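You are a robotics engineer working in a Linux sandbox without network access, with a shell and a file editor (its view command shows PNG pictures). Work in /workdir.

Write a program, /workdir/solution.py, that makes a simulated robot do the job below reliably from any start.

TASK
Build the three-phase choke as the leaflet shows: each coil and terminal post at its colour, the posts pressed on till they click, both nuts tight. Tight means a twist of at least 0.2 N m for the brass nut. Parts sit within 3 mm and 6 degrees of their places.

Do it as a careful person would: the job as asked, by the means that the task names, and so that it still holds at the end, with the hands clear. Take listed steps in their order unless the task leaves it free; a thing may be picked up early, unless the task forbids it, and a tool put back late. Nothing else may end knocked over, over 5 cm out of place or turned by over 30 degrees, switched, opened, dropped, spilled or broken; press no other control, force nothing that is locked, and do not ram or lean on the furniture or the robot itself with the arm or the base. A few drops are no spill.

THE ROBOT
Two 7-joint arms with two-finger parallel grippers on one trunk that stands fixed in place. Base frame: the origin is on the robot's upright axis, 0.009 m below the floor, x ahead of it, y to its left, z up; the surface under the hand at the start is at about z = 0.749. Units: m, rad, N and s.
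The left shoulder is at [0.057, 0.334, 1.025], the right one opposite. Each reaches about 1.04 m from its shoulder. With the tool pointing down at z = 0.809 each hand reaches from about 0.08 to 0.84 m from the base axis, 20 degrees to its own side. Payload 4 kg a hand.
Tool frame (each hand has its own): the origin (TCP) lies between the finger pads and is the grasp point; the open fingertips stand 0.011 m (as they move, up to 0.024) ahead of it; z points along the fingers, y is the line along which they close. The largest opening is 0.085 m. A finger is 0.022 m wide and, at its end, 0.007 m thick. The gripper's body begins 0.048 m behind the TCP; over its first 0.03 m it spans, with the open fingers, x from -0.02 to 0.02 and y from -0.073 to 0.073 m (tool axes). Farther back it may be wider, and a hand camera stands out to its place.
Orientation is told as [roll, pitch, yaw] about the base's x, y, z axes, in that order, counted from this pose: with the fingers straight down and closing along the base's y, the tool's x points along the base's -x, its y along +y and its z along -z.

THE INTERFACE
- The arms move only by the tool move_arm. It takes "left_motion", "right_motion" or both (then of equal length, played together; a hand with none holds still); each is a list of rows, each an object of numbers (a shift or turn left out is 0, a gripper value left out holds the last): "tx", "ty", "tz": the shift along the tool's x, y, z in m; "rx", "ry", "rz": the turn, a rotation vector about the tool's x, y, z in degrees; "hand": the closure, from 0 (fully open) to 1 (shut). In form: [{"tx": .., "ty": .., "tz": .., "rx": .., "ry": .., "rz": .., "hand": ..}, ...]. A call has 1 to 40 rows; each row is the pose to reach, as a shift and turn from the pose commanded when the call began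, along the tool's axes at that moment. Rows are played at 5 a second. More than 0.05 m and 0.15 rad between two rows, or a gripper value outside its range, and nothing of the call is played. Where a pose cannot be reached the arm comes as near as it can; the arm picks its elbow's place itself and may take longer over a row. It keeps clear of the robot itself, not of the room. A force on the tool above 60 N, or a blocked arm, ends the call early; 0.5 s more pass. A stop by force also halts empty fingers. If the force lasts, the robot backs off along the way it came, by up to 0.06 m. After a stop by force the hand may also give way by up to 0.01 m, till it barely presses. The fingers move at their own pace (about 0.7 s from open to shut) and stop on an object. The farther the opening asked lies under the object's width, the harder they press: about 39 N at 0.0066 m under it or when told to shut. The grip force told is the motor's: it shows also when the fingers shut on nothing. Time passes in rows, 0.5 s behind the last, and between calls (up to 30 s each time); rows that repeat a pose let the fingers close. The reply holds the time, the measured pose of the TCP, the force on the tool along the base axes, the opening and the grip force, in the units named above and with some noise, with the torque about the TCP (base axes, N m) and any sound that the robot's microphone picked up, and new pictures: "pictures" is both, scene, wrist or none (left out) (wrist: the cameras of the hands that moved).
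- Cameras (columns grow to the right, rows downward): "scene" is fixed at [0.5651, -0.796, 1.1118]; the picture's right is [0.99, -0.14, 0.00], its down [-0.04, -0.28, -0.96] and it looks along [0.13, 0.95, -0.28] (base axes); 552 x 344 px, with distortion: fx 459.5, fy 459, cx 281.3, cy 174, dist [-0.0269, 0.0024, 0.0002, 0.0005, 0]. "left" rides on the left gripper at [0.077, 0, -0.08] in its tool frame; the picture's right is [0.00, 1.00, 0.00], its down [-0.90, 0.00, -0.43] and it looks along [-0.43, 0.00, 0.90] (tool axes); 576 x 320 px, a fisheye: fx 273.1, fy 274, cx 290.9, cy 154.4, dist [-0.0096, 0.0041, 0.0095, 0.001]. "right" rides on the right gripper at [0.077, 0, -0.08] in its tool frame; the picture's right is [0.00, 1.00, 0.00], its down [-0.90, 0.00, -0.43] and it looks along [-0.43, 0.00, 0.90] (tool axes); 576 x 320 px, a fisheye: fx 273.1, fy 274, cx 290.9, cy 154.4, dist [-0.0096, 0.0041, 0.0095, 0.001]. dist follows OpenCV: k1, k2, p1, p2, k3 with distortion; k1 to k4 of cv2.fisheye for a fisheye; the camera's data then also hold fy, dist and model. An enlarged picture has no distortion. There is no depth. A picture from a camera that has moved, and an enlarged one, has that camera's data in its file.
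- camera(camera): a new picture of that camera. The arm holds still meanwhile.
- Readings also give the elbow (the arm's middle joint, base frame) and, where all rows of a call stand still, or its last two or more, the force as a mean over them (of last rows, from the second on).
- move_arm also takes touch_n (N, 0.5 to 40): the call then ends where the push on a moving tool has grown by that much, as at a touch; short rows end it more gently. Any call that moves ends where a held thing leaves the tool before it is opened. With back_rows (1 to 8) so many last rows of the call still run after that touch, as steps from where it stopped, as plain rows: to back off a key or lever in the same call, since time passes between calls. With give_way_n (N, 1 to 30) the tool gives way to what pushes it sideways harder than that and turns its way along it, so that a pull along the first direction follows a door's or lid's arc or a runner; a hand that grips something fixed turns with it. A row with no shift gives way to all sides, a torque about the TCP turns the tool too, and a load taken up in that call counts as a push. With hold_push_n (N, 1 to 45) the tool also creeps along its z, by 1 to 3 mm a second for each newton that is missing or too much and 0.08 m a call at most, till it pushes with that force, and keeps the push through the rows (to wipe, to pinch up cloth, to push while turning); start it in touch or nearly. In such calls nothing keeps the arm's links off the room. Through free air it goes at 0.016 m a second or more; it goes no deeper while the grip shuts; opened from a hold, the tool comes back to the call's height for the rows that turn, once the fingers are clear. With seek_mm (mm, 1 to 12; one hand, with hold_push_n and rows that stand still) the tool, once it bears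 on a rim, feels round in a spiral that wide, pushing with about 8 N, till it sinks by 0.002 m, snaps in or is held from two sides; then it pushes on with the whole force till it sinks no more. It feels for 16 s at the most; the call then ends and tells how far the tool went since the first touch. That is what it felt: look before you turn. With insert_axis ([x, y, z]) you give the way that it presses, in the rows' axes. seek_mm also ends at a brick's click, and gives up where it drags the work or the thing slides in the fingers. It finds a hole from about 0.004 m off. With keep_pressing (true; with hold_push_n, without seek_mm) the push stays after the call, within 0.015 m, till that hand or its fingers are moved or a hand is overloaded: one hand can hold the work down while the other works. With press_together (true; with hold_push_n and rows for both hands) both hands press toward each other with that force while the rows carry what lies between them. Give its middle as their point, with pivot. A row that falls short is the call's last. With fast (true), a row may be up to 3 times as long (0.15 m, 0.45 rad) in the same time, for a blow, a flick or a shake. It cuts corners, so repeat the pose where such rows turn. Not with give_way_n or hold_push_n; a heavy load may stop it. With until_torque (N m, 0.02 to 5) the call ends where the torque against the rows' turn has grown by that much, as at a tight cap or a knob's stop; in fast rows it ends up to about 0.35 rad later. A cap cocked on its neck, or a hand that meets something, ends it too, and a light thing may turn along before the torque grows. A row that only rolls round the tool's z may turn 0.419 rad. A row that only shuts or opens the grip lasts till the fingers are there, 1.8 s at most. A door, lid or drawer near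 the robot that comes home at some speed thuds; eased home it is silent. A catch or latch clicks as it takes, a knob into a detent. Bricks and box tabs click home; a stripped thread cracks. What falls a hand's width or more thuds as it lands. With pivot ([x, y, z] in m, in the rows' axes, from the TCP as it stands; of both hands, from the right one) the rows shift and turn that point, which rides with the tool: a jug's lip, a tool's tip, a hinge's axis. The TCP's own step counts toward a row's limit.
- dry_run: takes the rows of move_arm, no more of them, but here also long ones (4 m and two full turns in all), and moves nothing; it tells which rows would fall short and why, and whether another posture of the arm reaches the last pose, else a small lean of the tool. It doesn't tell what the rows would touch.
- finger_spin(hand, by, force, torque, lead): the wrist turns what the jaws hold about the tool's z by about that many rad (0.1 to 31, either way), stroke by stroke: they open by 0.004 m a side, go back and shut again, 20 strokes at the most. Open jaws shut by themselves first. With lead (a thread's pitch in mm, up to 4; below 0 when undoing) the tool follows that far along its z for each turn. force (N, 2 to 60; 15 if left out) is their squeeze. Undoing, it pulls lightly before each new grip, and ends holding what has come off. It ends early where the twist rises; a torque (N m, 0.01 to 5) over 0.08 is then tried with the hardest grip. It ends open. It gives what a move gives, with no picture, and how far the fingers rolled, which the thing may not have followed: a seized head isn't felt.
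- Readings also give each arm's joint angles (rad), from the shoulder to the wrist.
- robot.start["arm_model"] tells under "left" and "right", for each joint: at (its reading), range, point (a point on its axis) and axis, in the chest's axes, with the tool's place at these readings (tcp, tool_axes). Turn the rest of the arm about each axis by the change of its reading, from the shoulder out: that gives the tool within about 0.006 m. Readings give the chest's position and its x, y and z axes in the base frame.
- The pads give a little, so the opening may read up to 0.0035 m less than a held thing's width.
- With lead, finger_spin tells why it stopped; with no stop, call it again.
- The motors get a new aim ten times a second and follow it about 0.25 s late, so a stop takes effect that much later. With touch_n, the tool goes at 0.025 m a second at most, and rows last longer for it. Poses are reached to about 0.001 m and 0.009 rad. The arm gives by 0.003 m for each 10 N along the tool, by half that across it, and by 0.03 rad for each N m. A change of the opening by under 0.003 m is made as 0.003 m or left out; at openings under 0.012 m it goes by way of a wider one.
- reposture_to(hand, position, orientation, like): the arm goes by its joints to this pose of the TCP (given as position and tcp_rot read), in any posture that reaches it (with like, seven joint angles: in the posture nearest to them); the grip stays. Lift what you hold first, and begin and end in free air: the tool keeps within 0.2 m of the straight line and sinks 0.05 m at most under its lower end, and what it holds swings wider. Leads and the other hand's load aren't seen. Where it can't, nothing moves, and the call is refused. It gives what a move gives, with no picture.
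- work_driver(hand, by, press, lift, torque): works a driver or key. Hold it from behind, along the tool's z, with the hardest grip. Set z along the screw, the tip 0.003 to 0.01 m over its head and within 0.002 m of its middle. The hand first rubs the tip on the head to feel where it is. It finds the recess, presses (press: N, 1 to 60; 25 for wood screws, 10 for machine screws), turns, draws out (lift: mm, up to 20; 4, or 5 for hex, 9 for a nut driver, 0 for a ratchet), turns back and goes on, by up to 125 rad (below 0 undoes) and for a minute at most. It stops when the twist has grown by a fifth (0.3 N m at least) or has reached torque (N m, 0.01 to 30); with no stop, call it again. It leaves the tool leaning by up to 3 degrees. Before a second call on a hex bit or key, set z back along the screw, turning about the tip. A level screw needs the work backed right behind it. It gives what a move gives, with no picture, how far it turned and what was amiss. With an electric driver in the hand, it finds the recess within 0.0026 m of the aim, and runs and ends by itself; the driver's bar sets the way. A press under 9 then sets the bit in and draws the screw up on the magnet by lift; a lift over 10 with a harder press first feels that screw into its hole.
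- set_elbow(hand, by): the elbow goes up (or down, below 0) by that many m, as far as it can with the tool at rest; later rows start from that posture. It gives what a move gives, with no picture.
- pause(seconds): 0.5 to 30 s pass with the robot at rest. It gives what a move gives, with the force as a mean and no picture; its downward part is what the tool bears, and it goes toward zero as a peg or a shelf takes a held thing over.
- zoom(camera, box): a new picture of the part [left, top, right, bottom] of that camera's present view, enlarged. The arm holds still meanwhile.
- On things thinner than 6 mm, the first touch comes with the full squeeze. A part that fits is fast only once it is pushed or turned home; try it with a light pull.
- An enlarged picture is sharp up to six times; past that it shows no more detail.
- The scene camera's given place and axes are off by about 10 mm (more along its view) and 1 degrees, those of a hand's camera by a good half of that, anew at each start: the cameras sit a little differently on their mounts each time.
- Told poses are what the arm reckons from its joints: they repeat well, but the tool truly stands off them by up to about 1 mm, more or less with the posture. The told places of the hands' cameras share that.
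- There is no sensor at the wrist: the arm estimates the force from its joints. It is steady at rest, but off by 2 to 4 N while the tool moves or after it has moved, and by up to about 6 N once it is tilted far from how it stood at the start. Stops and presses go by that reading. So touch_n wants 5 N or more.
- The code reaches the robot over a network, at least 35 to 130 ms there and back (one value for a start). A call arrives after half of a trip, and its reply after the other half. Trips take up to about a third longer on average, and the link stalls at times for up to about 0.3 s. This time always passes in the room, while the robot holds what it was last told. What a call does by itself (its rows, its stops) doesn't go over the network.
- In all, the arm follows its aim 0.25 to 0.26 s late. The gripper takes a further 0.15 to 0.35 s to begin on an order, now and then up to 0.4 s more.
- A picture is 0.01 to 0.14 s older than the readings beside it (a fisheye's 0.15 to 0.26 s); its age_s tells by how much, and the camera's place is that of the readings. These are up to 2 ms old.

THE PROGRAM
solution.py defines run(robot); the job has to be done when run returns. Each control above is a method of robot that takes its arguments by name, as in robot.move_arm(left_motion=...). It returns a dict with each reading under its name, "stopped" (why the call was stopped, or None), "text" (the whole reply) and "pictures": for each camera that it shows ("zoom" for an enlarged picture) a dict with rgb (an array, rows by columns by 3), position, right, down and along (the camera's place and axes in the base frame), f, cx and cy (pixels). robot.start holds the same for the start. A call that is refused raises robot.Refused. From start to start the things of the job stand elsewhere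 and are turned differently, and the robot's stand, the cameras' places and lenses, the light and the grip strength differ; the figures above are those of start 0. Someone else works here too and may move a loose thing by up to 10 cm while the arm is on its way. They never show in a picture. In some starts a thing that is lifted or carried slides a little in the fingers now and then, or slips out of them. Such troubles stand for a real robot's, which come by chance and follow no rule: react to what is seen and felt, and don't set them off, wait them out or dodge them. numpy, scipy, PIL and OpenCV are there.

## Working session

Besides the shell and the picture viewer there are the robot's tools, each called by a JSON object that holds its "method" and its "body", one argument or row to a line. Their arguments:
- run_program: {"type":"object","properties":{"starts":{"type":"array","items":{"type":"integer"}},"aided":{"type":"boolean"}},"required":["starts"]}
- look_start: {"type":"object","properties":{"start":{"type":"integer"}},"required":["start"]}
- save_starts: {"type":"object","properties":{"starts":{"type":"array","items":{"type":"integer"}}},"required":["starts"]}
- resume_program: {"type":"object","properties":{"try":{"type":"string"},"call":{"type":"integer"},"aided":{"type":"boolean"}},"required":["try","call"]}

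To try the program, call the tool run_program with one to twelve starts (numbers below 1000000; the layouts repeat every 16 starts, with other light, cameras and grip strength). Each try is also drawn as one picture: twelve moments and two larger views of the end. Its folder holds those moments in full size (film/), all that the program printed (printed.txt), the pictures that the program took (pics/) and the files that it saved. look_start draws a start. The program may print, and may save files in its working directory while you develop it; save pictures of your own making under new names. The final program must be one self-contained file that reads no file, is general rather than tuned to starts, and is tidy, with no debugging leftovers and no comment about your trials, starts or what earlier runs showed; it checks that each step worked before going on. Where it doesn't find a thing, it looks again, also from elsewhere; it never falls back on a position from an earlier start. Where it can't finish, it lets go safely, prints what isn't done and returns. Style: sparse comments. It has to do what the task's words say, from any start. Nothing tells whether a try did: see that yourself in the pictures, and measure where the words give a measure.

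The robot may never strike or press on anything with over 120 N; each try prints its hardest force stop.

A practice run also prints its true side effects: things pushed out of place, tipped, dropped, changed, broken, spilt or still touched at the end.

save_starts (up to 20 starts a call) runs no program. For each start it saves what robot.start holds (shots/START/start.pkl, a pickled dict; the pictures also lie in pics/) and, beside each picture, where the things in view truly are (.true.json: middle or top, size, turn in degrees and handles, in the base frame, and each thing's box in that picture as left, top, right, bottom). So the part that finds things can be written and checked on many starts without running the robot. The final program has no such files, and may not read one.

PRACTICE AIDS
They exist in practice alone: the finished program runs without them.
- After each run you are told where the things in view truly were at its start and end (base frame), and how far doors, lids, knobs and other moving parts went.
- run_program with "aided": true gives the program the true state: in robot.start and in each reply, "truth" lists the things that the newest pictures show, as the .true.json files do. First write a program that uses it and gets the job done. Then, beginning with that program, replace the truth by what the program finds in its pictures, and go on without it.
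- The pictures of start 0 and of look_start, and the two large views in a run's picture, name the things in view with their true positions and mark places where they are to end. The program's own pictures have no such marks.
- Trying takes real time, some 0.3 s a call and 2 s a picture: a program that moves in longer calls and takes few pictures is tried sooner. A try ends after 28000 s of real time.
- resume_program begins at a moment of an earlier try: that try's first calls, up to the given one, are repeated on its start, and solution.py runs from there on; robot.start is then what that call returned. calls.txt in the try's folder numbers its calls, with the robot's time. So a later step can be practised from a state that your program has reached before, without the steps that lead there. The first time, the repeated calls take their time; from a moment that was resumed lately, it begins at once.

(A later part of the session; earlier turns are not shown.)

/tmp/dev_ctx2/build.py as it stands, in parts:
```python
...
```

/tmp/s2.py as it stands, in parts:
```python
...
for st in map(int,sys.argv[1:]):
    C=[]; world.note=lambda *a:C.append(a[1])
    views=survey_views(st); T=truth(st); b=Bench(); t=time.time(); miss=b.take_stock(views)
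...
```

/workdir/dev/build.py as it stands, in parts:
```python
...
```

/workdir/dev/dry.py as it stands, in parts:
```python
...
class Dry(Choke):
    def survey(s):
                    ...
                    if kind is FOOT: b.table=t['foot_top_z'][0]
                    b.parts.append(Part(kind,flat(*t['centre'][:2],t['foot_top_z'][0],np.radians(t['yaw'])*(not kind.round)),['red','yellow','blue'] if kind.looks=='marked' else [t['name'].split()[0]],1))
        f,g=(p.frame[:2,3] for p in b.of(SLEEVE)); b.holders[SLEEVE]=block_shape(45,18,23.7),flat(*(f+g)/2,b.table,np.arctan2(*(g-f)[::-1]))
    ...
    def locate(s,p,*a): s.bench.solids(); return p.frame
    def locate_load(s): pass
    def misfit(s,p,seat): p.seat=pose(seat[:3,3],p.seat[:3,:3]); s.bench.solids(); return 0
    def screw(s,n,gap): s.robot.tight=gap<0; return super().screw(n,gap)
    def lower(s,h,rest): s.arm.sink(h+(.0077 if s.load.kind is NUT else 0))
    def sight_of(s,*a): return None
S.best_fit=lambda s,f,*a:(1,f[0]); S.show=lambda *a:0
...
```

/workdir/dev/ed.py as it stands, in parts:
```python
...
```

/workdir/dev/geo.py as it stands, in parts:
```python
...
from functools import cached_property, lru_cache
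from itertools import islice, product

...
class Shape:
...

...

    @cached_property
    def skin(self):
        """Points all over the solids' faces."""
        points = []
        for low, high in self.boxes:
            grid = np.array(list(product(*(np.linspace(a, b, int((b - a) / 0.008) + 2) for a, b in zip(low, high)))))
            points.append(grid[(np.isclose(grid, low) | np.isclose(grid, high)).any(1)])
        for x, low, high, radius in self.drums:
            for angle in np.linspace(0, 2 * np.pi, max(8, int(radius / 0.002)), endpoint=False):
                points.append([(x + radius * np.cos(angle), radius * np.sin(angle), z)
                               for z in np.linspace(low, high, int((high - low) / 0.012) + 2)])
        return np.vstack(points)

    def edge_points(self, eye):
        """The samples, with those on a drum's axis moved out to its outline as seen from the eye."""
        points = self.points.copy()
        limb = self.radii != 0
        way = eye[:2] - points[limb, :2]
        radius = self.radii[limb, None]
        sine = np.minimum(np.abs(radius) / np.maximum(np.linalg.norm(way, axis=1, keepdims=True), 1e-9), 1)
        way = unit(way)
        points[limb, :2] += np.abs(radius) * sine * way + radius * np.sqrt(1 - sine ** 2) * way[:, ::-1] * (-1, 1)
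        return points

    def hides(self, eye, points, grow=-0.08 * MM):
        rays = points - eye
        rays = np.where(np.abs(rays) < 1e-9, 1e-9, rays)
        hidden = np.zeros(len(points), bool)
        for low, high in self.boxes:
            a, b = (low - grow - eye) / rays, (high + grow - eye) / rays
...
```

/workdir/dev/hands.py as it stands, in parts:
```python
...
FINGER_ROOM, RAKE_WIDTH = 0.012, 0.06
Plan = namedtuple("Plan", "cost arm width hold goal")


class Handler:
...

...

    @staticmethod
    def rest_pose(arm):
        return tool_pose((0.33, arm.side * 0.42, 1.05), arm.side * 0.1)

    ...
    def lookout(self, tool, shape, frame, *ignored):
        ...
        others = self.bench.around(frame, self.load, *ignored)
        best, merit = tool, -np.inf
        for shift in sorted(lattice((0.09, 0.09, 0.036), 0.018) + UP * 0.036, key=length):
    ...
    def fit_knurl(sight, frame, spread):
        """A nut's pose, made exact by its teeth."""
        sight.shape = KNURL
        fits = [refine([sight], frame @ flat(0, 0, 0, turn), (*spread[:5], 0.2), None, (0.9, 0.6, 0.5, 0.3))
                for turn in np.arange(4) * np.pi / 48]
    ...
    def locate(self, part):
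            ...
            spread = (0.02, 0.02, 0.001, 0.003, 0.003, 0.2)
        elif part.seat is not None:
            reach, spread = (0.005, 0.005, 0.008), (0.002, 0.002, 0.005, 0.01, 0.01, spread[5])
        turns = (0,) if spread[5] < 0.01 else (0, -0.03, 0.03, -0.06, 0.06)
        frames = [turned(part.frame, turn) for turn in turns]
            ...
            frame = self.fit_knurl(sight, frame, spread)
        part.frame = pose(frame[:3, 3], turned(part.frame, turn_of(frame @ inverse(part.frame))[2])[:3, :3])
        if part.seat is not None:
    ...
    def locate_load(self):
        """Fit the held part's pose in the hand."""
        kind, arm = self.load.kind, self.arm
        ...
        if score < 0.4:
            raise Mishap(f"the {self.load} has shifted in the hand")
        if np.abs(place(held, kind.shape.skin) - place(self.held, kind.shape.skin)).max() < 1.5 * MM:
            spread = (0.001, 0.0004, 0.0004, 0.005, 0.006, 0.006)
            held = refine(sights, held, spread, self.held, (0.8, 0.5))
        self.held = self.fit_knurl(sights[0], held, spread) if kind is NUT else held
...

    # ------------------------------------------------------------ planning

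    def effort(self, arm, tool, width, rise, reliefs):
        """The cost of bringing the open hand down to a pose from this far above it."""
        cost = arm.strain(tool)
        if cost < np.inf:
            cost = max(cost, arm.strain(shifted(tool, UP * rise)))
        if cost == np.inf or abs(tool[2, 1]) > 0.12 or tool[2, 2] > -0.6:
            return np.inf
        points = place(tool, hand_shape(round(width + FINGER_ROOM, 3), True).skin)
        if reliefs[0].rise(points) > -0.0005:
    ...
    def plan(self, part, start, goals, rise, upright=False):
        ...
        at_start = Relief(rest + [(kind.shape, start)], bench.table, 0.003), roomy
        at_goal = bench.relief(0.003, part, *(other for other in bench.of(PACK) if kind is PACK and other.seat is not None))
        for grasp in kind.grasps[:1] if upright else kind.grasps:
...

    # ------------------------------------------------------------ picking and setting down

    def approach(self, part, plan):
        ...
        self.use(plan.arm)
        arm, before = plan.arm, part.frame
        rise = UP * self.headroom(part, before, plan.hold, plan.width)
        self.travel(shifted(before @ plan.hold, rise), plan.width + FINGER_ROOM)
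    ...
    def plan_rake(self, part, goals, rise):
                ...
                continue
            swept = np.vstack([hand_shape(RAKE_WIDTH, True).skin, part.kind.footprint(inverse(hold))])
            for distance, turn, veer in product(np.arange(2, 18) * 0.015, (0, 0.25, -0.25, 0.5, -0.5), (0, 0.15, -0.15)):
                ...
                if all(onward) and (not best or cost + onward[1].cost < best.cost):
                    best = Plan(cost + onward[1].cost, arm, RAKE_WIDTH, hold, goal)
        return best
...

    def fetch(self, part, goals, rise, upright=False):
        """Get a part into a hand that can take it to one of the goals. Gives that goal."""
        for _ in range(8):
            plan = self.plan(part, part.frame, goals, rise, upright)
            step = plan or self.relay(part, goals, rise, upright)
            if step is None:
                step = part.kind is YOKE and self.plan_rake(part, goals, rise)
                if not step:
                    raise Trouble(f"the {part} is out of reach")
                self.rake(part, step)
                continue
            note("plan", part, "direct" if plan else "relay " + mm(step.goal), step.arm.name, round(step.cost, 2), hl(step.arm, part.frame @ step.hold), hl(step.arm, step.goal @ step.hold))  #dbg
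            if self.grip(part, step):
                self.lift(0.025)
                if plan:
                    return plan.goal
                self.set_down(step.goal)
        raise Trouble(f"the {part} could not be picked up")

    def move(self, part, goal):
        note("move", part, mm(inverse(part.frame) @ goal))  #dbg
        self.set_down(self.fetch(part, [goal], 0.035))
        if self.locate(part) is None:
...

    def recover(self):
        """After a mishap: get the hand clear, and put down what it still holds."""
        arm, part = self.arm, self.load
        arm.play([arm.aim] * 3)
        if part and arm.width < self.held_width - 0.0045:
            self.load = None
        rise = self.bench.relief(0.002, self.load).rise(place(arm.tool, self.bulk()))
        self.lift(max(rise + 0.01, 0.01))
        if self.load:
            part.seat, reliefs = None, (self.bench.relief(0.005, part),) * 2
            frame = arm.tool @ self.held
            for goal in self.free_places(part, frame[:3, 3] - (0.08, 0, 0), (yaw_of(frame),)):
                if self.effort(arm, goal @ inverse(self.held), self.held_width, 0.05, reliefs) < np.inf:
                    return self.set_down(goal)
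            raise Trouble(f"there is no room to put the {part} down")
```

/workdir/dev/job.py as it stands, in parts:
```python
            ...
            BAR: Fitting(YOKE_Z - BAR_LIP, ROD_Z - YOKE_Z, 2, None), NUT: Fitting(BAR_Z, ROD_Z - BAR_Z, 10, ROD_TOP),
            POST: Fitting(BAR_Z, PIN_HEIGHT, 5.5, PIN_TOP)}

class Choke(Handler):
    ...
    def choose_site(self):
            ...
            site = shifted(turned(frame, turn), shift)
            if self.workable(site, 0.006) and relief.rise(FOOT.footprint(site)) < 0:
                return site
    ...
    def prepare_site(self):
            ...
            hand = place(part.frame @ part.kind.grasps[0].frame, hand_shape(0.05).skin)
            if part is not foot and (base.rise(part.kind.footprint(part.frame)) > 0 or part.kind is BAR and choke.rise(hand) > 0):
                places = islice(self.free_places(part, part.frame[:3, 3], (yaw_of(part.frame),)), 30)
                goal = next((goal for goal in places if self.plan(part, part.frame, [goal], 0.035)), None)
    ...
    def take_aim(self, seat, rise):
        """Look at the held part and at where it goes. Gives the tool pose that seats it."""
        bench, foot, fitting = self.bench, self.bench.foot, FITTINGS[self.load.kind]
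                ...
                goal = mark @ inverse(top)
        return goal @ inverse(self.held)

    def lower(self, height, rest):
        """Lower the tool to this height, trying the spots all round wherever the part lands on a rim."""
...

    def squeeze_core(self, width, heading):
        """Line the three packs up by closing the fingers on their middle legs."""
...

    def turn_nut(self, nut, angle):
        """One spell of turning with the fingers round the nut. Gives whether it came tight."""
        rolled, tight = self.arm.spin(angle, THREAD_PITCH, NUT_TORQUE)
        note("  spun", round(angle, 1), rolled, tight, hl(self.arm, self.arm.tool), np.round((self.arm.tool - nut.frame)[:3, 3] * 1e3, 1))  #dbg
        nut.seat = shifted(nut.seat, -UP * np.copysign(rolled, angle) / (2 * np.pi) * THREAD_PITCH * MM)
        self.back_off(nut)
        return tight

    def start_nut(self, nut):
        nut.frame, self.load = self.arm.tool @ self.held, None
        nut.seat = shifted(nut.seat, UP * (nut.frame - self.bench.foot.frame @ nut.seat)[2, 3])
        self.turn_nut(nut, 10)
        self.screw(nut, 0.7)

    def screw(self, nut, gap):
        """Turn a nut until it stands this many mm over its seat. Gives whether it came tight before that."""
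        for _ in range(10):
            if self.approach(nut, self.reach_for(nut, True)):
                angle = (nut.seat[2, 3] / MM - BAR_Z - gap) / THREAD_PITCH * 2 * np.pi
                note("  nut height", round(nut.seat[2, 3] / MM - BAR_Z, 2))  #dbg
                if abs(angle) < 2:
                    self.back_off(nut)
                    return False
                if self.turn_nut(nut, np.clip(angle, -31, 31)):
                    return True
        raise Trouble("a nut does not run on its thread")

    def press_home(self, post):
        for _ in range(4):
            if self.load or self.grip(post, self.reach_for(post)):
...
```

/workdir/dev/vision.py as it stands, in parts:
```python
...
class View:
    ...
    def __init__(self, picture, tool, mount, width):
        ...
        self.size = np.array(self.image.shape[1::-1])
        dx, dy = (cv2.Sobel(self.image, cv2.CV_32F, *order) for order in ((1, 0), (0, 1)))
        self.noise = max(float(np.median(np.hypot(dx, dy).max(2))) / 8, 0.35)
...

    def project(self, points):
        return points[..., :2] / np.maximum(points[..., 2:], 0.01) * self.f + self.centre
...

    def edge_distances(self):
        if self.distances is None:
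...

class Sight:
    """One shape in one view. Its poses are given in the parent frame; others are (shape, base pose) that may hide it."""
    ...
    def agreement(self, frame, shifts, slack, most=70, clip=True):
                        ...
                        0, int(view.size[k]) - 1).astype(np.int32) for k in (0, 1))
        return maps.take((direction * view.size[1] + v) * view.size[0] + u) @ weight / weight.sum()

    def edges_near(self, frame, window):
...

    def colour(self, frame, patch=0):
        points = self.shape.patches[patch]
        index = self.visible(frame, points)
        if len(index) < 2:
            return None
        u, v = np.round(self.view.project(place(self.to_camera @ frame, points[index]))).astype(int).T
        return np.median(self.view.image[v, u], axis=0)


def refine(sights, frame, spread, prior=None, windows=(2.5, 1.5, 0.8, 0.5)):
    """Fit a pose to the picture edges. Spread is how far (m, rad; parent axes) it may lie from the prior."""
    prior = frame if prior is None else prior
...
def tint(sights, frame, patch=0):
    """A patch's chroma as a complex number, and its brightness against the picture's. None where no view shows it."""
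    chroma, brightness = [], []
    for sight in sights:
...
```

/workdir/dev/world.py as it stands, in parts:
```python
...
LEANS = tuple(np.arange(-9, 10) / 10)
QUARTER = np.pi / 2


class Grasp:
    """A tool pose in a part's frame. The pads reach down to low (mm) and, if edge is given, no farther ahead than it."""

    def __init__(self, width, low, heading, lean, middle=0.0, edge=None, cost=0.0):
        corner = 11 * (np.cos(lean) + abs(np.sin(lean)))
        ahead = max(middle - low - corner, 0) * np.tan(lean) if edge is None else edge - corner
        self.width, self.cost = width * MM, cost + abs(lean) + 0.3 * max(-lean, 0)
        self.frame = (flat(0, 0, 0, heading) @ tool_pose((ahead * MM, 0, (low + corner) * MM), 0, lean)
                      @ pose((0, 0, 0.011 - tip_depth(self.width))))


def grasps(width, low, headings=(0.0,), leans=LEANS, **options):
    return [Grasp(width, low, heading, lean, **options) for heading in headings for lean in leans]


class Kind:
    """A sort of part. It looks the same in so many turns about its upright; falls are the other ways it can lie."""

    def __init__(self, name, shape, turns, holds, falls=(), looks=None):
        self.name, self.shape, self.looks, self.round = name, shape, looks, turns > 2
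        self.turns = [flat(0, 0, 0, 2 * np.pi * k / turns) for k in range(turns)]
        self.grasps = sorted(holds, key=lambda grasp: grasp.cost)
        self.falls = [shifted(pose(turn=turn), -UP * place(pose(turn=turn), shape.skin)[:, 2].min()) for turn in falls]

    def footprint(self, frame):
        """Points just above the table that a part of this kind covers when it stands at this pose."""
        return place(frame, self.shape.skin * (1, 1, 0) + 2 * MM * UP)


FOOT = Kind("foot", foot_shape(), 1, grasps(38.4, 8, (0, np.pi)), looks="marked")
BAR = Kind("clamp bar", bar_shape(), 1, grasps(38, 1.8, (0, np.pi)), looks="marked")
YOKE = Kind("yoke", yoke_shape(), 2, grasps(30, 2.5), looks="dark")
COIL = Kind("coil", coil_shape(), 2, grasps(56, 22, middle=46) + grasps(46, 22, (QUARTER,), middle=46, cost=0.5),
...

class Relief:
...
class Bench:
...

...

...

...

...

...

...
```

```bash
cd /workdir && python3 - <<'E'
import sys; sys.path.insert(0,'dev')
from ed import *
# ---- memory
between('vision','''        dx, dy = (cv2.Sobel''','''    def project''','''        self.noise = max(float(np.median(np.hypot(*self.slopes()).max(2))) / 8, 0.35)
        self.maps = {}

    def slopes(self):
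        return [cv2.Sobel(self.image, cv2.CV_32F, *order) for order in ((1, 0), (0, 1))]

''')
between('vision','''    def edge_distances''','''class Sight''','''    @cached_property
    def edge_distances(self):
        """For each direction: how far each pixel lies from an edge, in quarter pixels."""
        dx, dy = self.slopes()
        level = 64 * min(self.noise, 1.1)
        edges = cv2.Canny((8 * dx).astype(np.int16), (8 * dy).astype(np.int16), 2.2 * level, 4 * level, L2gradient=True) > 0
        angle = 0.5 * np.arctan2(*(cv2.GaussianBlur(part.sum(2), (0, 0), 1.5) for part in (2 * dx * dy, dx * dx - dy * dy)))
        distances = []
        for k in range(DIRECTIONS):
            chosen = np.ones(edges.shape, np.uint8)
            chosen[edges] = np.abs(wrap(angle[edges] - k * np.pi / DIRECTIONS, np.pi)) > 0.38
            distances.append(np.minimum(4 * cv2.distanceTransform(chosen, cv2.DIST_L2, 3) + 0.5, 255).astype(np.uint8))
        return distances

    def edge_map(self, slack):
        """For each direction, in percent: how near an edge each pixel lies, less what clutter would give by chance."""
        slack = 1.4 ** round(np.log(np.clip(slack, 1.4, 30)) / np.log(1.4))
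        if slack not in self.maps:
            maps = np.zeros((DIRECTIONS, *self.image.shape[:2]), np.int8)
            span = int(10 * slack) | 1
            nearness = np.float32(100 * np.maximum(1 - (np.arange(256) / (4 * 1.8 * slack)) ** 2, 0))
            for k, distance in enumerate(self.edge_distances):
                near = cv2.LUT(distance, nearness)
                maps[k, 1:-1, 1:-1] = np.rint(near - 0.8 * np.maximum(cv2.blur(near, (span, span)) - 35, 0))[1:-1, 1:-1]
            self.maps = {**dict(list(self.maps.items())[-2:]), slack: maps}
        return self.maps[slack]


''')
sub('vision','@ weight / weight.sum()\n','@ weight / (100 * weight.sum())\n')
between('vision','''    def colour(self''','''def refine''','''    def colour(self, frame, patch=0):
        """A patch's colour and its area in the picture, or None."""
        points = self.shape.patches[patch]
        index = self.visible(frame, points)
        if len(index) < 2:
            return None
        pixels = np.int32(np.round(self.view.project(place(self.to_camera @ frame, points[index]))))
        return np.median(self.view.image[pixels[:, 1], pixels[:, 0]], axis=0), cv2.contourArea(cv2.convexHull(pixels)) + 1


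''')
between('vision','''    chroma, brightness = [], []''',None,'''    chromas, weights, brightness = [], [], []
    for sight in sights:
        seen = sight.colour(frame, patch)
        if seen:
            (red, green, blue), area = seen
            chromas.append(complex(red - (green + blue) / 2, 0.866 * (green - blue)) / max(red, green, blue, 20))
            weights.append(area ** 2)
            brightness.append(max(red, green, blue) / np.median(sight.view.image[::8, ::8].max(2)))
    return (np.average(chromas, weights=weights), min(brightness)) if chromas else None
''')
sub('geo','from itertools import islice, product','from itertools import islice, permutations, product')
between('world','LEANS = ','class Relief','''QUARTER = np.pi / 2
LEANS = tuple(np.arange(-9, 10) / 10)
TIPPING = (0.7, 0.8, 0.9, 1.2, QUARTER, 1.95, -0.7, -0.8, -0.9, -QUARTER)


class Grasp:
    """A tool pose in a part's frame. The pads reach down to low (mm) and, if edge is given, no farther across than it."""

    def __init__(self, width, low, heading, lean, middle=0.0, edge=None, cost=0.0):
        corner = 11 * (abs(np.cos(lean)) + abs(np.sin(lean)))
        ahead = max(middle - low - corner, 0) * np.tan(lean) if edge is None else np.copysign(1, lean) * (edge - corner)
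        self.width, self.cost = width * MM, cost + abs(wrap(lean, QUARTER) if abs(lean) > 1 else lean) + 0.3 * max(-lean, 0)
        self.frame = (flat(0, 0, 0, heading) @ tool_pose((ahead * MM, 0, (low + corner) * MM), 0, lean)
                      @ pose((0, 0, 0.011 - tip_depth(self.width))))


def grasps(width, low, headings=(0.0,), leans=LEANS, **options):
    return [Grasp(width, low, heading, lean, **options) for heading in headings for lean in leans]


def fallen_grasps(width, low, edge, heading=0.0, leans=TIPPING):
    return grasps(width, low, (heading,), leans, edge=edge, cost=0.5)


class Kind:
    """A sort of part. It looks the same in so many turns about its upright; falls are the other ways it can lie."""

    def __init__(self, name, shape, looks, turns, holds, falls=(), reversible=False):
        self.name, self.shape, self.looks, self.round = name, shape, looks, turns > 2
        self.grasps = sorted(holds, key=lambda grasp: grasp.cost)
        self.centre = np.array([0, 0, shape.skin[:, 2].max() / 2])
        self.falls = [self.resting(turn) for turn in falls]
        self.turns = [flat(0, 0, 0, 2 * np.pi * k / turns) for k in range(turns)]
        self.symmetries = self.turns + [self.resting((0, np.pi, 0)) @ turn for turn in self.turns if reversible]

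    def resting(self, turn):
        """The pose in which a part that is turned like this lies on the table, its centre over the origin."""
        frame = pose(turn=turn)
        return shifted(frame, -np.r_[place(frame, self.centre)[:2], place(frame, self.shape.skin)[:, 2].min()])


FOOT = Kind("foot", foot_shape(), "marked", 1, grasps(38.4, 8, (0, np.pi)))
BAR = Kind("clamp bar", bar_shape(), "marked", 1, grasps(38, 1.8, (0, np.pi)))
YOKE = Kind("yoke", yoke_shape(), "dark", 2, grasps(30, 2.5))
COIL = Kind("coil", coil_shape(), "coloured", 2, grasps(56, 22, middle=46) + grasps(46, 22, (QUARTER,), middle=46, cost=0.5),
            [(QUARTER, 0, 0), (0, QUARTER, 0)], True)
PACK = Kind("pack", pack_shape(), "dark", 2, grasps(20, 50, (QUARTER,), LEANS[9:], edge=4) + fallen_grasps(20, 32, 4.4, QUARTER),
            [(QUARTER, 0, 0)])
SLEEVE = Kind("sleeve", sleeve_shape(), "red", 24, grasps(15, 68, middle=84) + fallen_grasps(15, 55, 6.9), [(0, QUARTER, 0)], True)
NUT = Kind("nut", nut_shape(), "yellow", 24,
           grasps(25.3, 3) + fallen_grasps(25.3, 0.8, 11.8) + fallen_grasps(25.3, -16, 11.8, leans=(2.35, -2.35)),
           [(0, QUARTER, 0), (0, np.pi, 0)])
POST = Kind("post", post_shape(), "coloured", 24, grasps(20, 4.5) + fallen_grasps(20, 0.8, 9.3), [(0, QUARTER, 0)])
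RACK = Kind("rack of packs", rack_shape(), "dark", 2, [])
KIT = ((FOOT, 1), (BAR, 1), (COIL, 3), (SLEEVE, 2), (RACK, 1), (YOKE, 1), (POST, 3), (NUT, 2))
ROD_TOP, LEG_TOP, PIN_TOP, KNURL = rod_top_shape(), leg_top_shape(), pin_top_shape(), knurl_shape()


def colour_name(chroma):
    return min(CHROMAS, key=lambda name: abs(CHROMAS[name] - chroma))


class Part:
    """One thing of the kit, with the colours of its patches. Once it is built in, it moves with the foot."""

    def __init__(self, kind, frame, chromas, score):
        self.kind, self.frame, self.chromas, self.score = kind, frame, chromas, score
        self.colours, self.built = [colour_name(chroma) for chroma in chromas], False

    def __str__(self):
        return f"{self.colours[0]} {self.kind.name}" if self.kind.looks == "coloured" else self.kind.name

    def centre(self):
        return place(self.frame, self.kind.centre)

    def likeness(self, colour):
        return self.score - 0.5 * abs(self.chromas[0] - CHROMAS[colour]) * (self.kind.looks == "coloured")


''')
between('world','    def solids(','    def relief(','''    def solids(self, *ignored):
        return [(part.kind.shape, part.frame) for part in self.parts if part not in ignored] + list(self.holders.values())

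    def put(self, part, frame):
        for other in self.parts:
            if other.built and part.kind is FOOT:
                other.frame = frame @ inverse(part.frame) @ other.frame
        part.frame = frame
        self.table = self.foot.frame[2, 3]

    def footprint(self, kind, frame):
        """Points just above the table that a part covers at this pose."""
        return place(frame, kind.shape.skin) * (1, 1, 0) + UP * (self.table + 0.002)

''')
sub('world',"return Part(kind, shifted(frame, shift), colours, shares","return Part(kind, shifted(frame, shift), [chroma for chroma, _ in tints], shares")
between('world','''            for part in self.candidates(kind, views, (0.65''','''                missing.append''','''            found = self.candidates(kind, views, *WORK_AREA)[:7]
            note("candidates", *(f"{part} {part.score:.2f}" for part in found))  #dbg
            if kind.looks == "coloured" and len(found) >= count:
                found = max(permutations(found, count), key=lambda parts: sum(map(Part.likeness, parts, CHROMAS)))
                for part, colour in zip(found, CHROMAS):
                    part.colours = [colour]
            self.parts += found[:count]
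            if len(found) < count or min(part.score for part in found[:count]) < 0.55:
''')
sub('world','''        return sorted((part for part in found if part and part.score > 0.42), key=lambda part: -part.score)
''','''        leads = [(part.score, pose(part.centre()), part) for part in found if part and part.score > 0.42]
        return [part for *_, part in distinct(leads, 0.018, 12)]
''')
sub('world','rack.colours, rack.score','rack.chromas, rack.score')
sub('world','''QUARTER = np.pi / 2
''','''WORK_AREA = (0.65, 0.0), (0.35, 0.45)
QUARTER = np.pi / 2
''')
sub('world','''                    centre = place(fit, kind.shape.skin).mean(0)
''','''                    centre = place(fit, kind.centre)
''')
# ---- hands
between('hands','''        best, merit = tool, -np.inf''','''    @staticmethod
    def fit_knurl''','''        options = [(0.01, tool)]
        for shift in lattice((0.09, 0.09, 0.036), 0.018) + UP * 0.036:
            spot = shifted(tool, shift)
            if arm.strain(spot) < np.inf and relief.rise(place(spot, bulk)) < -0.005:
                camera = spot @ arm.mount
                seen = place(inverse(camera), points)
                clear = (np.abs(seen[:, :2]) < seen[:, 2:] * (1.0, 0.5)).all(1)
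                for other, at in others + [(hand_shape(round(arm.width, 3)), spot), (self.load.kind.shape, spot @ self.held)]:
                    back = inverse(at)
                    clear &= ~other.hides(place(back, camera[:3, 3]), place(back, points), 0.002)
                options.append((clear.mean(), spot))
        most = max(share for share, _ in options)
        share, spot = max(options, key=lambda option: option[0] / most - 3 * length((option[1] - tool)[:3, 3]))
        note("  lookout", np.round((spot - tool)[:3, 3] * 1e3), round(share, 2))  #dbg
        return spot

''')
sub('hands','''        sight.shape = KNURL
''','''        if abs(frame[2, 2]) < 0.98:
            return frame
        sight.shape = KNURL
''')
sub('hands','''        elif part.seat is not None:''','''        elif part.built:''')
between('hands','''        part.frame = pose(frame[:3, 3], turned(''','''    def locate_load''','''        bench.put(part, pose(frame[:3, 3], turned(part.frame, turn_of(frame @ inverse(part.frame))[2])[:3, :3]))
        seen = tint([sight], frame)
        if kind.looks == "coloured" and seen and not part.built:
            for twin in bench.of(kind):
                if twin.colours == [colour_name(seen[0])] and not twin.built:
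                    twin.frame, part.frame = part.frame, twin.frame
        return frame

''')
sub('hands','''        """Fit the held part's pose in the hand."""''','''        """Fit the held part's pose in the hand. Gives whether it has slid."""''')
between('hands','''        if np.abs(place(held''','''    # ------------------------------------------------------------ planning''','''        slid = np.abs(place(held, kind.shape.skin) - place(self.held, kind.shape.skin)).max() > 1.5 * MM
        if not slid:
            spread = (0.001, 0.0004, 0.0004, 0.005, 0.006, 0.006)
            held = refine(sights, held, spread, self.held, (0.8, 0.5))
        self.held = held
        return slid

    def search(self, part):
        """Find a part that is no longer where it was."""
        bench, spot = self.bench, part.centre()
        ignored = [other for other in bench.parts if other is part or (part.kind is FOOT and other.built)]
        part.built = False
        for wide, aside in ((False, 0.0), (True, 0.0), (True, 0.7)):
            if wide:
                found = bench.candidates(part.kind, self.overviews(aside), *WORK_AREA, ignored, True)
            else:
                views = [self.overview(self.arm, spot, 0.17, turn) for turn in (0.0, 0.9)]
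                found = bench.candidates(part.kind, views, spot, (0.15, 0.15), ignored, True)
            note("  search", part, *(f"{other} {other.score:.2f} {mm(other.frame)};" for other in found[:3]))  #dbg
            found = [other for other in found if other.score > 0.62 and other.likeness(part.colours[0]) > 0.55]
            if found:
                other = max(found, key=lambda other: other.likeness(part.colours[0]))
                reversed_bar = part.kind is BAR and other.colours != part.colours
                return bench.put(part, other.frame @ flat(0, 0, 0, np.pi * reversed_bar))
        raise Trouble(f"the {part} is nowhere to be seen")

''')
sub('hands','''            raise Mishap(f"the {self.load} has shifted in the hand")
''','''            raise Mishap(f"the {self.load} has shifted in the hand")
        if kind is NUT:
            held = self.fit_knurl(sights[0], held, spread)
''')
sub('hands','''        cost = arm.strain(tool)
        if cost < np.inf:
            cost = max(cost, arm.strain(shifted(tool, UP * rise)))
        if cost == np.inf or abs(tool[2, 1]) > 0.12 or tool[2, 2] > -0.6:
            return np.inf
''','''        if abs(tool[2, 1]) > 0.12 or tool[2, 2] > -0.6:
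            return np.inf
        cost = max(arm.strain(tool), arm.strain(shifted(tool, UP * rise)))
        if cost == np.inf:
            return np.inf
''')
between('hands','''        at_goal = bench.relief(0.003, part''','''    # ------------------------------------------------------------ picking''','''        at_goal = bench.relief(0.003, part, *(other for other in bench.of(PACK) if kind is PACK and other.built)), roomy
        for grasp, arm in product(kind.grasps[:1] if upright else kind.grasps, self.arms):
            if best and grasp.cost > best.cost:
                break
            starts = [start @ turn for turn in kind.symmetries if (start @ turn @ grasp.frame)[2, 2] < -0.6]
            room = max((self.headroom(part, frame, grasp.frame, grasp.width) for frame in starts[:3]), default=0)
            cost, frame = cheapest((self.effort(arm, frame @ grasp.frame, grasp.width, room, at_start), frame) for frame in starts)
            if cost < np.inf:
                more, goal = cheapest((self.effort(arm, goal @ grasp.frame, grasp.width, rise, at_goal), goal) for goal in goals)
                cost += grasp.cost + more + 0.1 * (arm is not self.arm)
                if cost < (best.cost if best else np.inf):
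                    best = Plan(cost, arm, grasp.width, grasp.frame, frame, goal)
        return best

    def free_places(self, part, near, ways):
        """Poses on the bare table, within the spread of the kit, where a part has room; the nearest first."""
        bench = self.bench
        relief = Relief(bench.solids(part) + bench.reserved, bench.table, 0.022)
        for spot in sorted(lattice((0.3, 0.3, 0), 0.02)[:, :2], key=length) + near[:2]:
            if cv2.pointPolygonTest(bench.spread, tuple(spot), False) > 0:
                frames = (shifted(way, (*spot, bench.table)) for way in ways)
                yield from (frame for frame in frames if relief.rise(bench.footprint(part.kind, frame)) < 0)

    def route(self, part, start, goals, rise, upright, stops):
        """The first plan of a way to a goal on which the part is set down and taken anew so many times, or None."""
        if not stops:
            return self.plan(part, start, goals, rise, upright)
        kind, yaw = part.kind, yaw_of(goals[0])
        standing = [flat(0, 0, 0, yaw + turn) for turn in ((0,) if kind.round else (0, 0.5, -0.5))]
        lying = [flat(0, 0, 0, k * np.pi / 4) @ fall for k in range(8) for fall in kind.falls if fall[2, 2] > -0.5]
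        for ways in (standing, lying) if tilt_of(start) > 1 else (standing,):
            for frame in islice(self.free_places(part, goals[0][:3, 3] - (0.12, 0, 0), ways), 0, 200, 5):
                plan = self.plan(part, start, [frame @ turn for turn in kind.symmetries], 0.04)
                if plan and self.route(part, frame, goals, rise, upright, stops - 1):
                    return plan
        return None

''')
sub('hands','''Plan = namedtuple("Plan", "cost arm width hold goal")
''','''Plan = namedtuple("Plan", "cost arm width hold start goal")


def cheapest(options):
    return min(options, key=lambda option: option[0], default=(np.inf, None))
''')
sub('hands','''        arm, before = plan.arm, part.frame
''','''        arm = plan.arm
        before = part.frame = plan.start
''')
sub('hands','''        if part.seat is not None:
            part.seat = inverse(self.bench.foot.frame) @ part.frame
''','')
sub('hands',"part.kind.footprint(inverse(hold))","place(inverse(hold), part.kind.shape.skin + 0.002 * UP)")
sub('hands',"arm, RAKE_WIDTH, hold, goal)","arm, RAKE_WIDTH, hold, part.frame, goal)")
between('hands','    def fetch(','    def move(','''    def fetch(self, part, goals, rise, upright=False):
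        """Get a part into a hand that can take it to one of the goals. Gives that goal."""
        for _ in range(10):
            for stops in (1, 2, 3) if tilt_of(part.frame) > 1 else (0, 1):
                plan = self.route(part, part.frame, goals, rise, upright, stops)
                if plan:
                    break
            else:
                plan = part.kind is YOKE and self.plan_rake(part, goals, rise)
                if not plan:
                    raise Trouble(f"the {part} is out of reach")
                self.rake(part, plan)
                continue
            note("plan", part, f"relay{stops} " + mm(plan.goal) if stops else "direct", plan.arm.name, round(plan.cost, 2), hl(plan.arm, plan.start @ plan.hold), hl(plan.arm, plan.goal @ plan.hold))  #dbg
            if self.grip(part, plan):
                self.lift(0.025)
                if not stops:
                    return plan.goal
                self.set_down(plan.goal)
        raise Trouble(f"the {part} could not be picked up")

''')
between('hands','    def recover(',None,'''    def recover(self):
        """After a mishap: get the hand clear and put down what it still holds. Gives the part that fell, if one did."""
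        arm, part = self.arm, self.load
        arm.play([arm.aim] * 3)
        if part:
            part.frame, part.built = arm.tool @ self.held, False
        if part and arm.width < self.held_width - 0.0045:
            self.load = None
        self.lift(max(self.bench.relief(0.002, part).rise(place(arm.tool, self.bulk())), 0) + 0.01)
        if not self.load:
            return part
        ways = [flat(0, 0, 0, turn_of(part.frame @ inverse(way))[2]) @ way for way in [np.eye(4)] + part.kind.falls]
        reliefs = (self.bench.relief(0.005, part),) * 2
        for goal in self.free_places(part, part.centre() - (0.08, 0, 0), ways):
            if self.effort(arm, goal @ inverse(self.held), self.held_width, 0.04, reliefs) < np.inf:
                return self.set_down(goal)
        raise Trouble(f"there is no room to put the {part} down")
''')
# ---- job
sub('job','FOOT.footprint(site)','bench.footprint(FOOT, site)')
sub('job','part.kind.footprint(part.frame)','bench.footprint(part.kind, part.frame)')
sub('job','part.frame[:3, 3], (yaw_of(part.frame),))','part.centre(), [flat(0, 0, 0, yaw_of(part.frame))])')
sub('job','Gives the tool pose that seats it.','Gives its seated pose.')
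sub('job','''        return goal @ inverse(self.held)

    def lower''','''        return goal

    def lower''')
between('job','    def lower(','    def squeeze_core','''    def lower(self, goal, rise, aside):
        """Lower the held part to its goal, trying the spots all round wherever it lands on a rim.

        Gives whether it got there; if not, it has slid in the fingers.
        """
        arm, tool, rest = self.arm, goal @ inverse(self.held), FITTINGS[self.load.kind].rest * MM
        above = shifted(tool, goal[:3, 2] * rise + aside)
        self.travel(above)
        if self.locate_load():
            return False
        arm.settle(above, self.held[:3, 3])
        if aside.any() and not arm.sink(tool[2, 3] + 0.003):
            arm.shift(-aside, 0.001)
        middle = arm.aim[:3, 3]
        for peck in PECKS:
            touched = arm.sink(tool[2, 3] - 0.004, 0.01)
            note("  sank", round((arm.tool - tool)[2, 3] * 1e3, 1), np.round((arm.tool[:2, 3] - middle[:2]) * 1e3, 1), arm.force)  #dbg
            slid = not (touched and (arm.tool - tool)[2, 3] < rest) and self.locate_load()
            if (arm.tool @ self.held - goal)[2, 3] < rest:
                return True
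            if slid:
                arm.shift(UP * (above - arm.aim)[2, 3], 0.005)
                return False
            spot = middle + self.bench.foot.frame[:3, :3] @ peck
            raised = shifted(arm.aim, UP * 0.002)
            arm.glide([raised, pose((*spot[:2], raised[2, 3]), raised[:3, :3])])
        raise Mishap(f"the {self.load} does not go in")

    def insert(self, part, seat, aside):
        """Fetch a part and lower it into its seat; it comes down beside it by aside, to keep clear of its neighbour."""
        foot = self.bench.foot
        rise = (FITTINGS[part.kind].entry + 7) * MM
        goals = [foot.frame @ seat @ turn for turn in part.kind.turns]
        goal = self.fetch(part, goals, rise if part.kind is NUT else max(rise, 0.04), part.kind is NUT)
        goal = self.take_aim(inverse(foot.frame) @ goal, rise)
        if not any(self.lower(goal, rise, aside * MM * foot.frame[:3, 1]) for _ in range(4)):
            raise Mishap(f"the {part} keeps sliding in the fingers")
        part.frame, part.built = self.arm.tool @ self.held, True

    def sits(self, part, seat, height):
        """Whether a part is seen at its seat, or at most this far above it."""
        part.built = True
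        seen = self.locate(part) is not None
        offset = (inverse(self.bench.foot.frame) @ part.frame - seat)[:3, 3]
        part.built = seen and length(offset - UP * np.clip(offset[2], 0, height)) < 0.0027
        return part.built

    def build_in(self, part, x=0.0, y=0.0, yaw=0.0, aside=0.0):
        foot, fitting = self.bench.foot, FITTINGS[part.kind]
        seat = flat(x * MM, y * MM, fitting.seat * MM, yaw)
        for _ in range(6):
            try:
                if not part.built:
                    self.insert(part, seat, aside)
                if part.kind is NUT:
                    self.start_nut(part)
                elif part.kind is POST:
                    self.press_home(part)
                elif self.load:
                    self.release()
                if self.sits(part, seat, 0):
                    return
            except Mishap as mishap:
                note("MISHAP", mishap, self.load and mm(self.arm.tool @ self.held))  #dbg
                if self.recover():
                    fell, part.frame = part.frame, foot.frame @ seat
                    if length((fell - part.frame)[:2, 3]) > 0.006 or not self.sits(part, seat, (fitting.rest - 2) * MM):
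                        part.frame = fell
                        self.search(part)
        raise Trouble(f"the {part} would not go in")

''')
between('job','    def turn_nut','    def press_home','''    def turn_nut(self, nut, angle):
        """One spell of turning with the fingers round the nut. Gives whether it came tight."""
        self.load = None
        rolled, tight = self.arm.spin(angle, THREAD_PITCH, NUT_TORQUE)
        note("  spun", round(angle, 1), rolled, tight, hl(self.arm, self.arm.tool), np.round((self.arm.tool - nut.frame)[:3, 3] * 1e3, 1))  #dbg
        nut.frame = shifted(nut.frame, -UP * np.copysign(rolled, angle) / (2 * np.pi) * THREAD_PITCH * MM)
        self.back_off(nut)
        return tight

    def start_nut(self, nut):
        if self.load:
            self.turn_nut(nut, 12)
        self.screw(nut, 0.7)

    def screw(self, nut, gap):
        """Turn a nut until it stands this many mm over its seat. Gives whether it came tight before that."""
        for _ in range(10):
            if self.approach(nut, self.reach_for(nut, True)):
                height = (nut.frame[2, 3] - self.bench.table) / MM - BAR_Z
                angle = (height - gap) / THREAD_PITCH * 2 * np.pi
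                note("  nut height", round(height, 2))  #dbg
                if abs(angle) < 2:
                    self.back_off(nut)
                    return False
                if self.turn_nut(nut, np.clip(angle, -31, 31)):
                    return True
        raise Trouble("a nut does not run on its thread")

''')
sub('job','POST: Fitting(BAR_Z, PIN_HEIGHT, 5.5, PIN_TOP)','POST: Fitting(BAR_Z, PIN_HEIGHT, 4.5, PIN_TOP)')
sub('dry',"['red','yellow','blue'] if kind.looks=='marked' else [t['name'].split()[0]]","list(CHROMAS.values()) if kind.looks=='marked' else [CHROMAS.get(t['name'].split()[0],0)]")
between('dry',"    def misfit","    def screw","    def sits(s,p,seat,h): return True\n")
between('dry',"    def lower","    def sight_of","    def lower(s,g,rise,aside):\n        t=g@inverse(s.held); s.travel(shifted(t,UP*rise)); s.arm.sink(t[2,3]+(.0077 if s.load.kind is NUT else 0)); return True\n")
E
python3 dev/build.py; sed -i 's/C.append(a\[1\])/0/' /tmp/s2.py; (python3 /tmp/s2.py 1 3 > /tmp/a.txt 2>&1 & python3 dev/dry.py 0 1 13 14| sed -E 's/ [a-z]{4,5} [LR]0\.[0-9]+ \|//g'; wait; cat /tmp/a.txt)
```

```text
0 15s rows 2971: move clamp bar [  5.2 -59.8   0. ] [0 0 0] | move foot [ -7.2 -39.6   0. ] [   0    0 -300] | ffoot L1.62 | rcoil RELAY R1.18 | rcoil L1.03 | ycoil RELAY R0.95 | bcoil RELAY R0.8 | bcoil L1.55 | rake right 3.71 (h0.21 l0.70) [   4.5 -179.9    0. ] [   0    0 -250] | yyoke R1.09 | cbar R1.19 | nnut RELAY L0.08 | bpost L0.85
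1 14s rows 2393: move clamp bar [  6.7 -44.2   0. ] [0 0 0] | rake right 1.48 (h0.14 l0.30) [  0. -60.   0.] [0 0 0] | bpost R0.48
13 23s rows 2538: move clamp bar [  16.5 -170.1    0. ] [0 0 0] | move foot [0. 0. 0.] [   0    0 -400] | ppack L1.06 | ppack L1.22 | bcoil RELAY R1.15 | rake right 2.53 (h-0.00 l0.45) [  -0. -120.    0.] [0 0 0] | yyoke R1.05 | bpost L0.35
14 12s rows 2072: ppack L1.02 | yyoke L2.16 | bpost L0.14
start 1 42s [] ['red', 'yellow', 'blue'] ['blue', 'yellow', 'red']
 foot: 0.85(0) clamp bar: 0.92(1) coil: 0.86(0) 0.80(0) 0.86(1) sleeve: 0.77(0) 0.74(0) pack: 0.83(1) 0.83(2) 0.83(2) yoke: 0.90(1) post: 0.85(0) 0.81(1) 0.87(0) nut: 0.91(1) 0.89(0)
start 3 41s [] ['red', 'yellow', 'blue'] ['blue', 'yellow', 'red']
 foot: 0.86(1) clamp bar: 0.90(1) coil: 0.77(0) 0.79(0) 0.78(1) sleeve: 0.74(1) 0.73(1) pack: 0.85(1) 0.85(1) 0.85(1) yoke: 0.91(1) post: 0.82(0) 0.83(0) 0.88(1) nut: 0.91(0) 0.90(0)
peak MB 285
```

```bash
cd /workdir && ls && wc -l dev/*.py solution.py
```

```text
dev
dry.sh
lg.sh
mont.py
pics
runs
shots
solution.py
start0
   244 dev/arm.py
    11 dev/build.py
    30 dev/dbg.py
    61 dev/dry.py
     4 dev/ed.py
   175 dev/geo.py
   384 dev/hands.py
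   262 dev/job.py
    40 dev/m1.py
    45 dev/m2.py
    17 dev/m3.py
    22 dev/m4.py
    54 dev/m5.py
    67 dev/meas.py
    73 dev/off.py
    18 dev/p_survey.py
   220 dev/parts.py
    42 dev/probe_base.py
   248 dev/vision.py
   213 dev/world.py
  1778 solution.py
  4008 total
```

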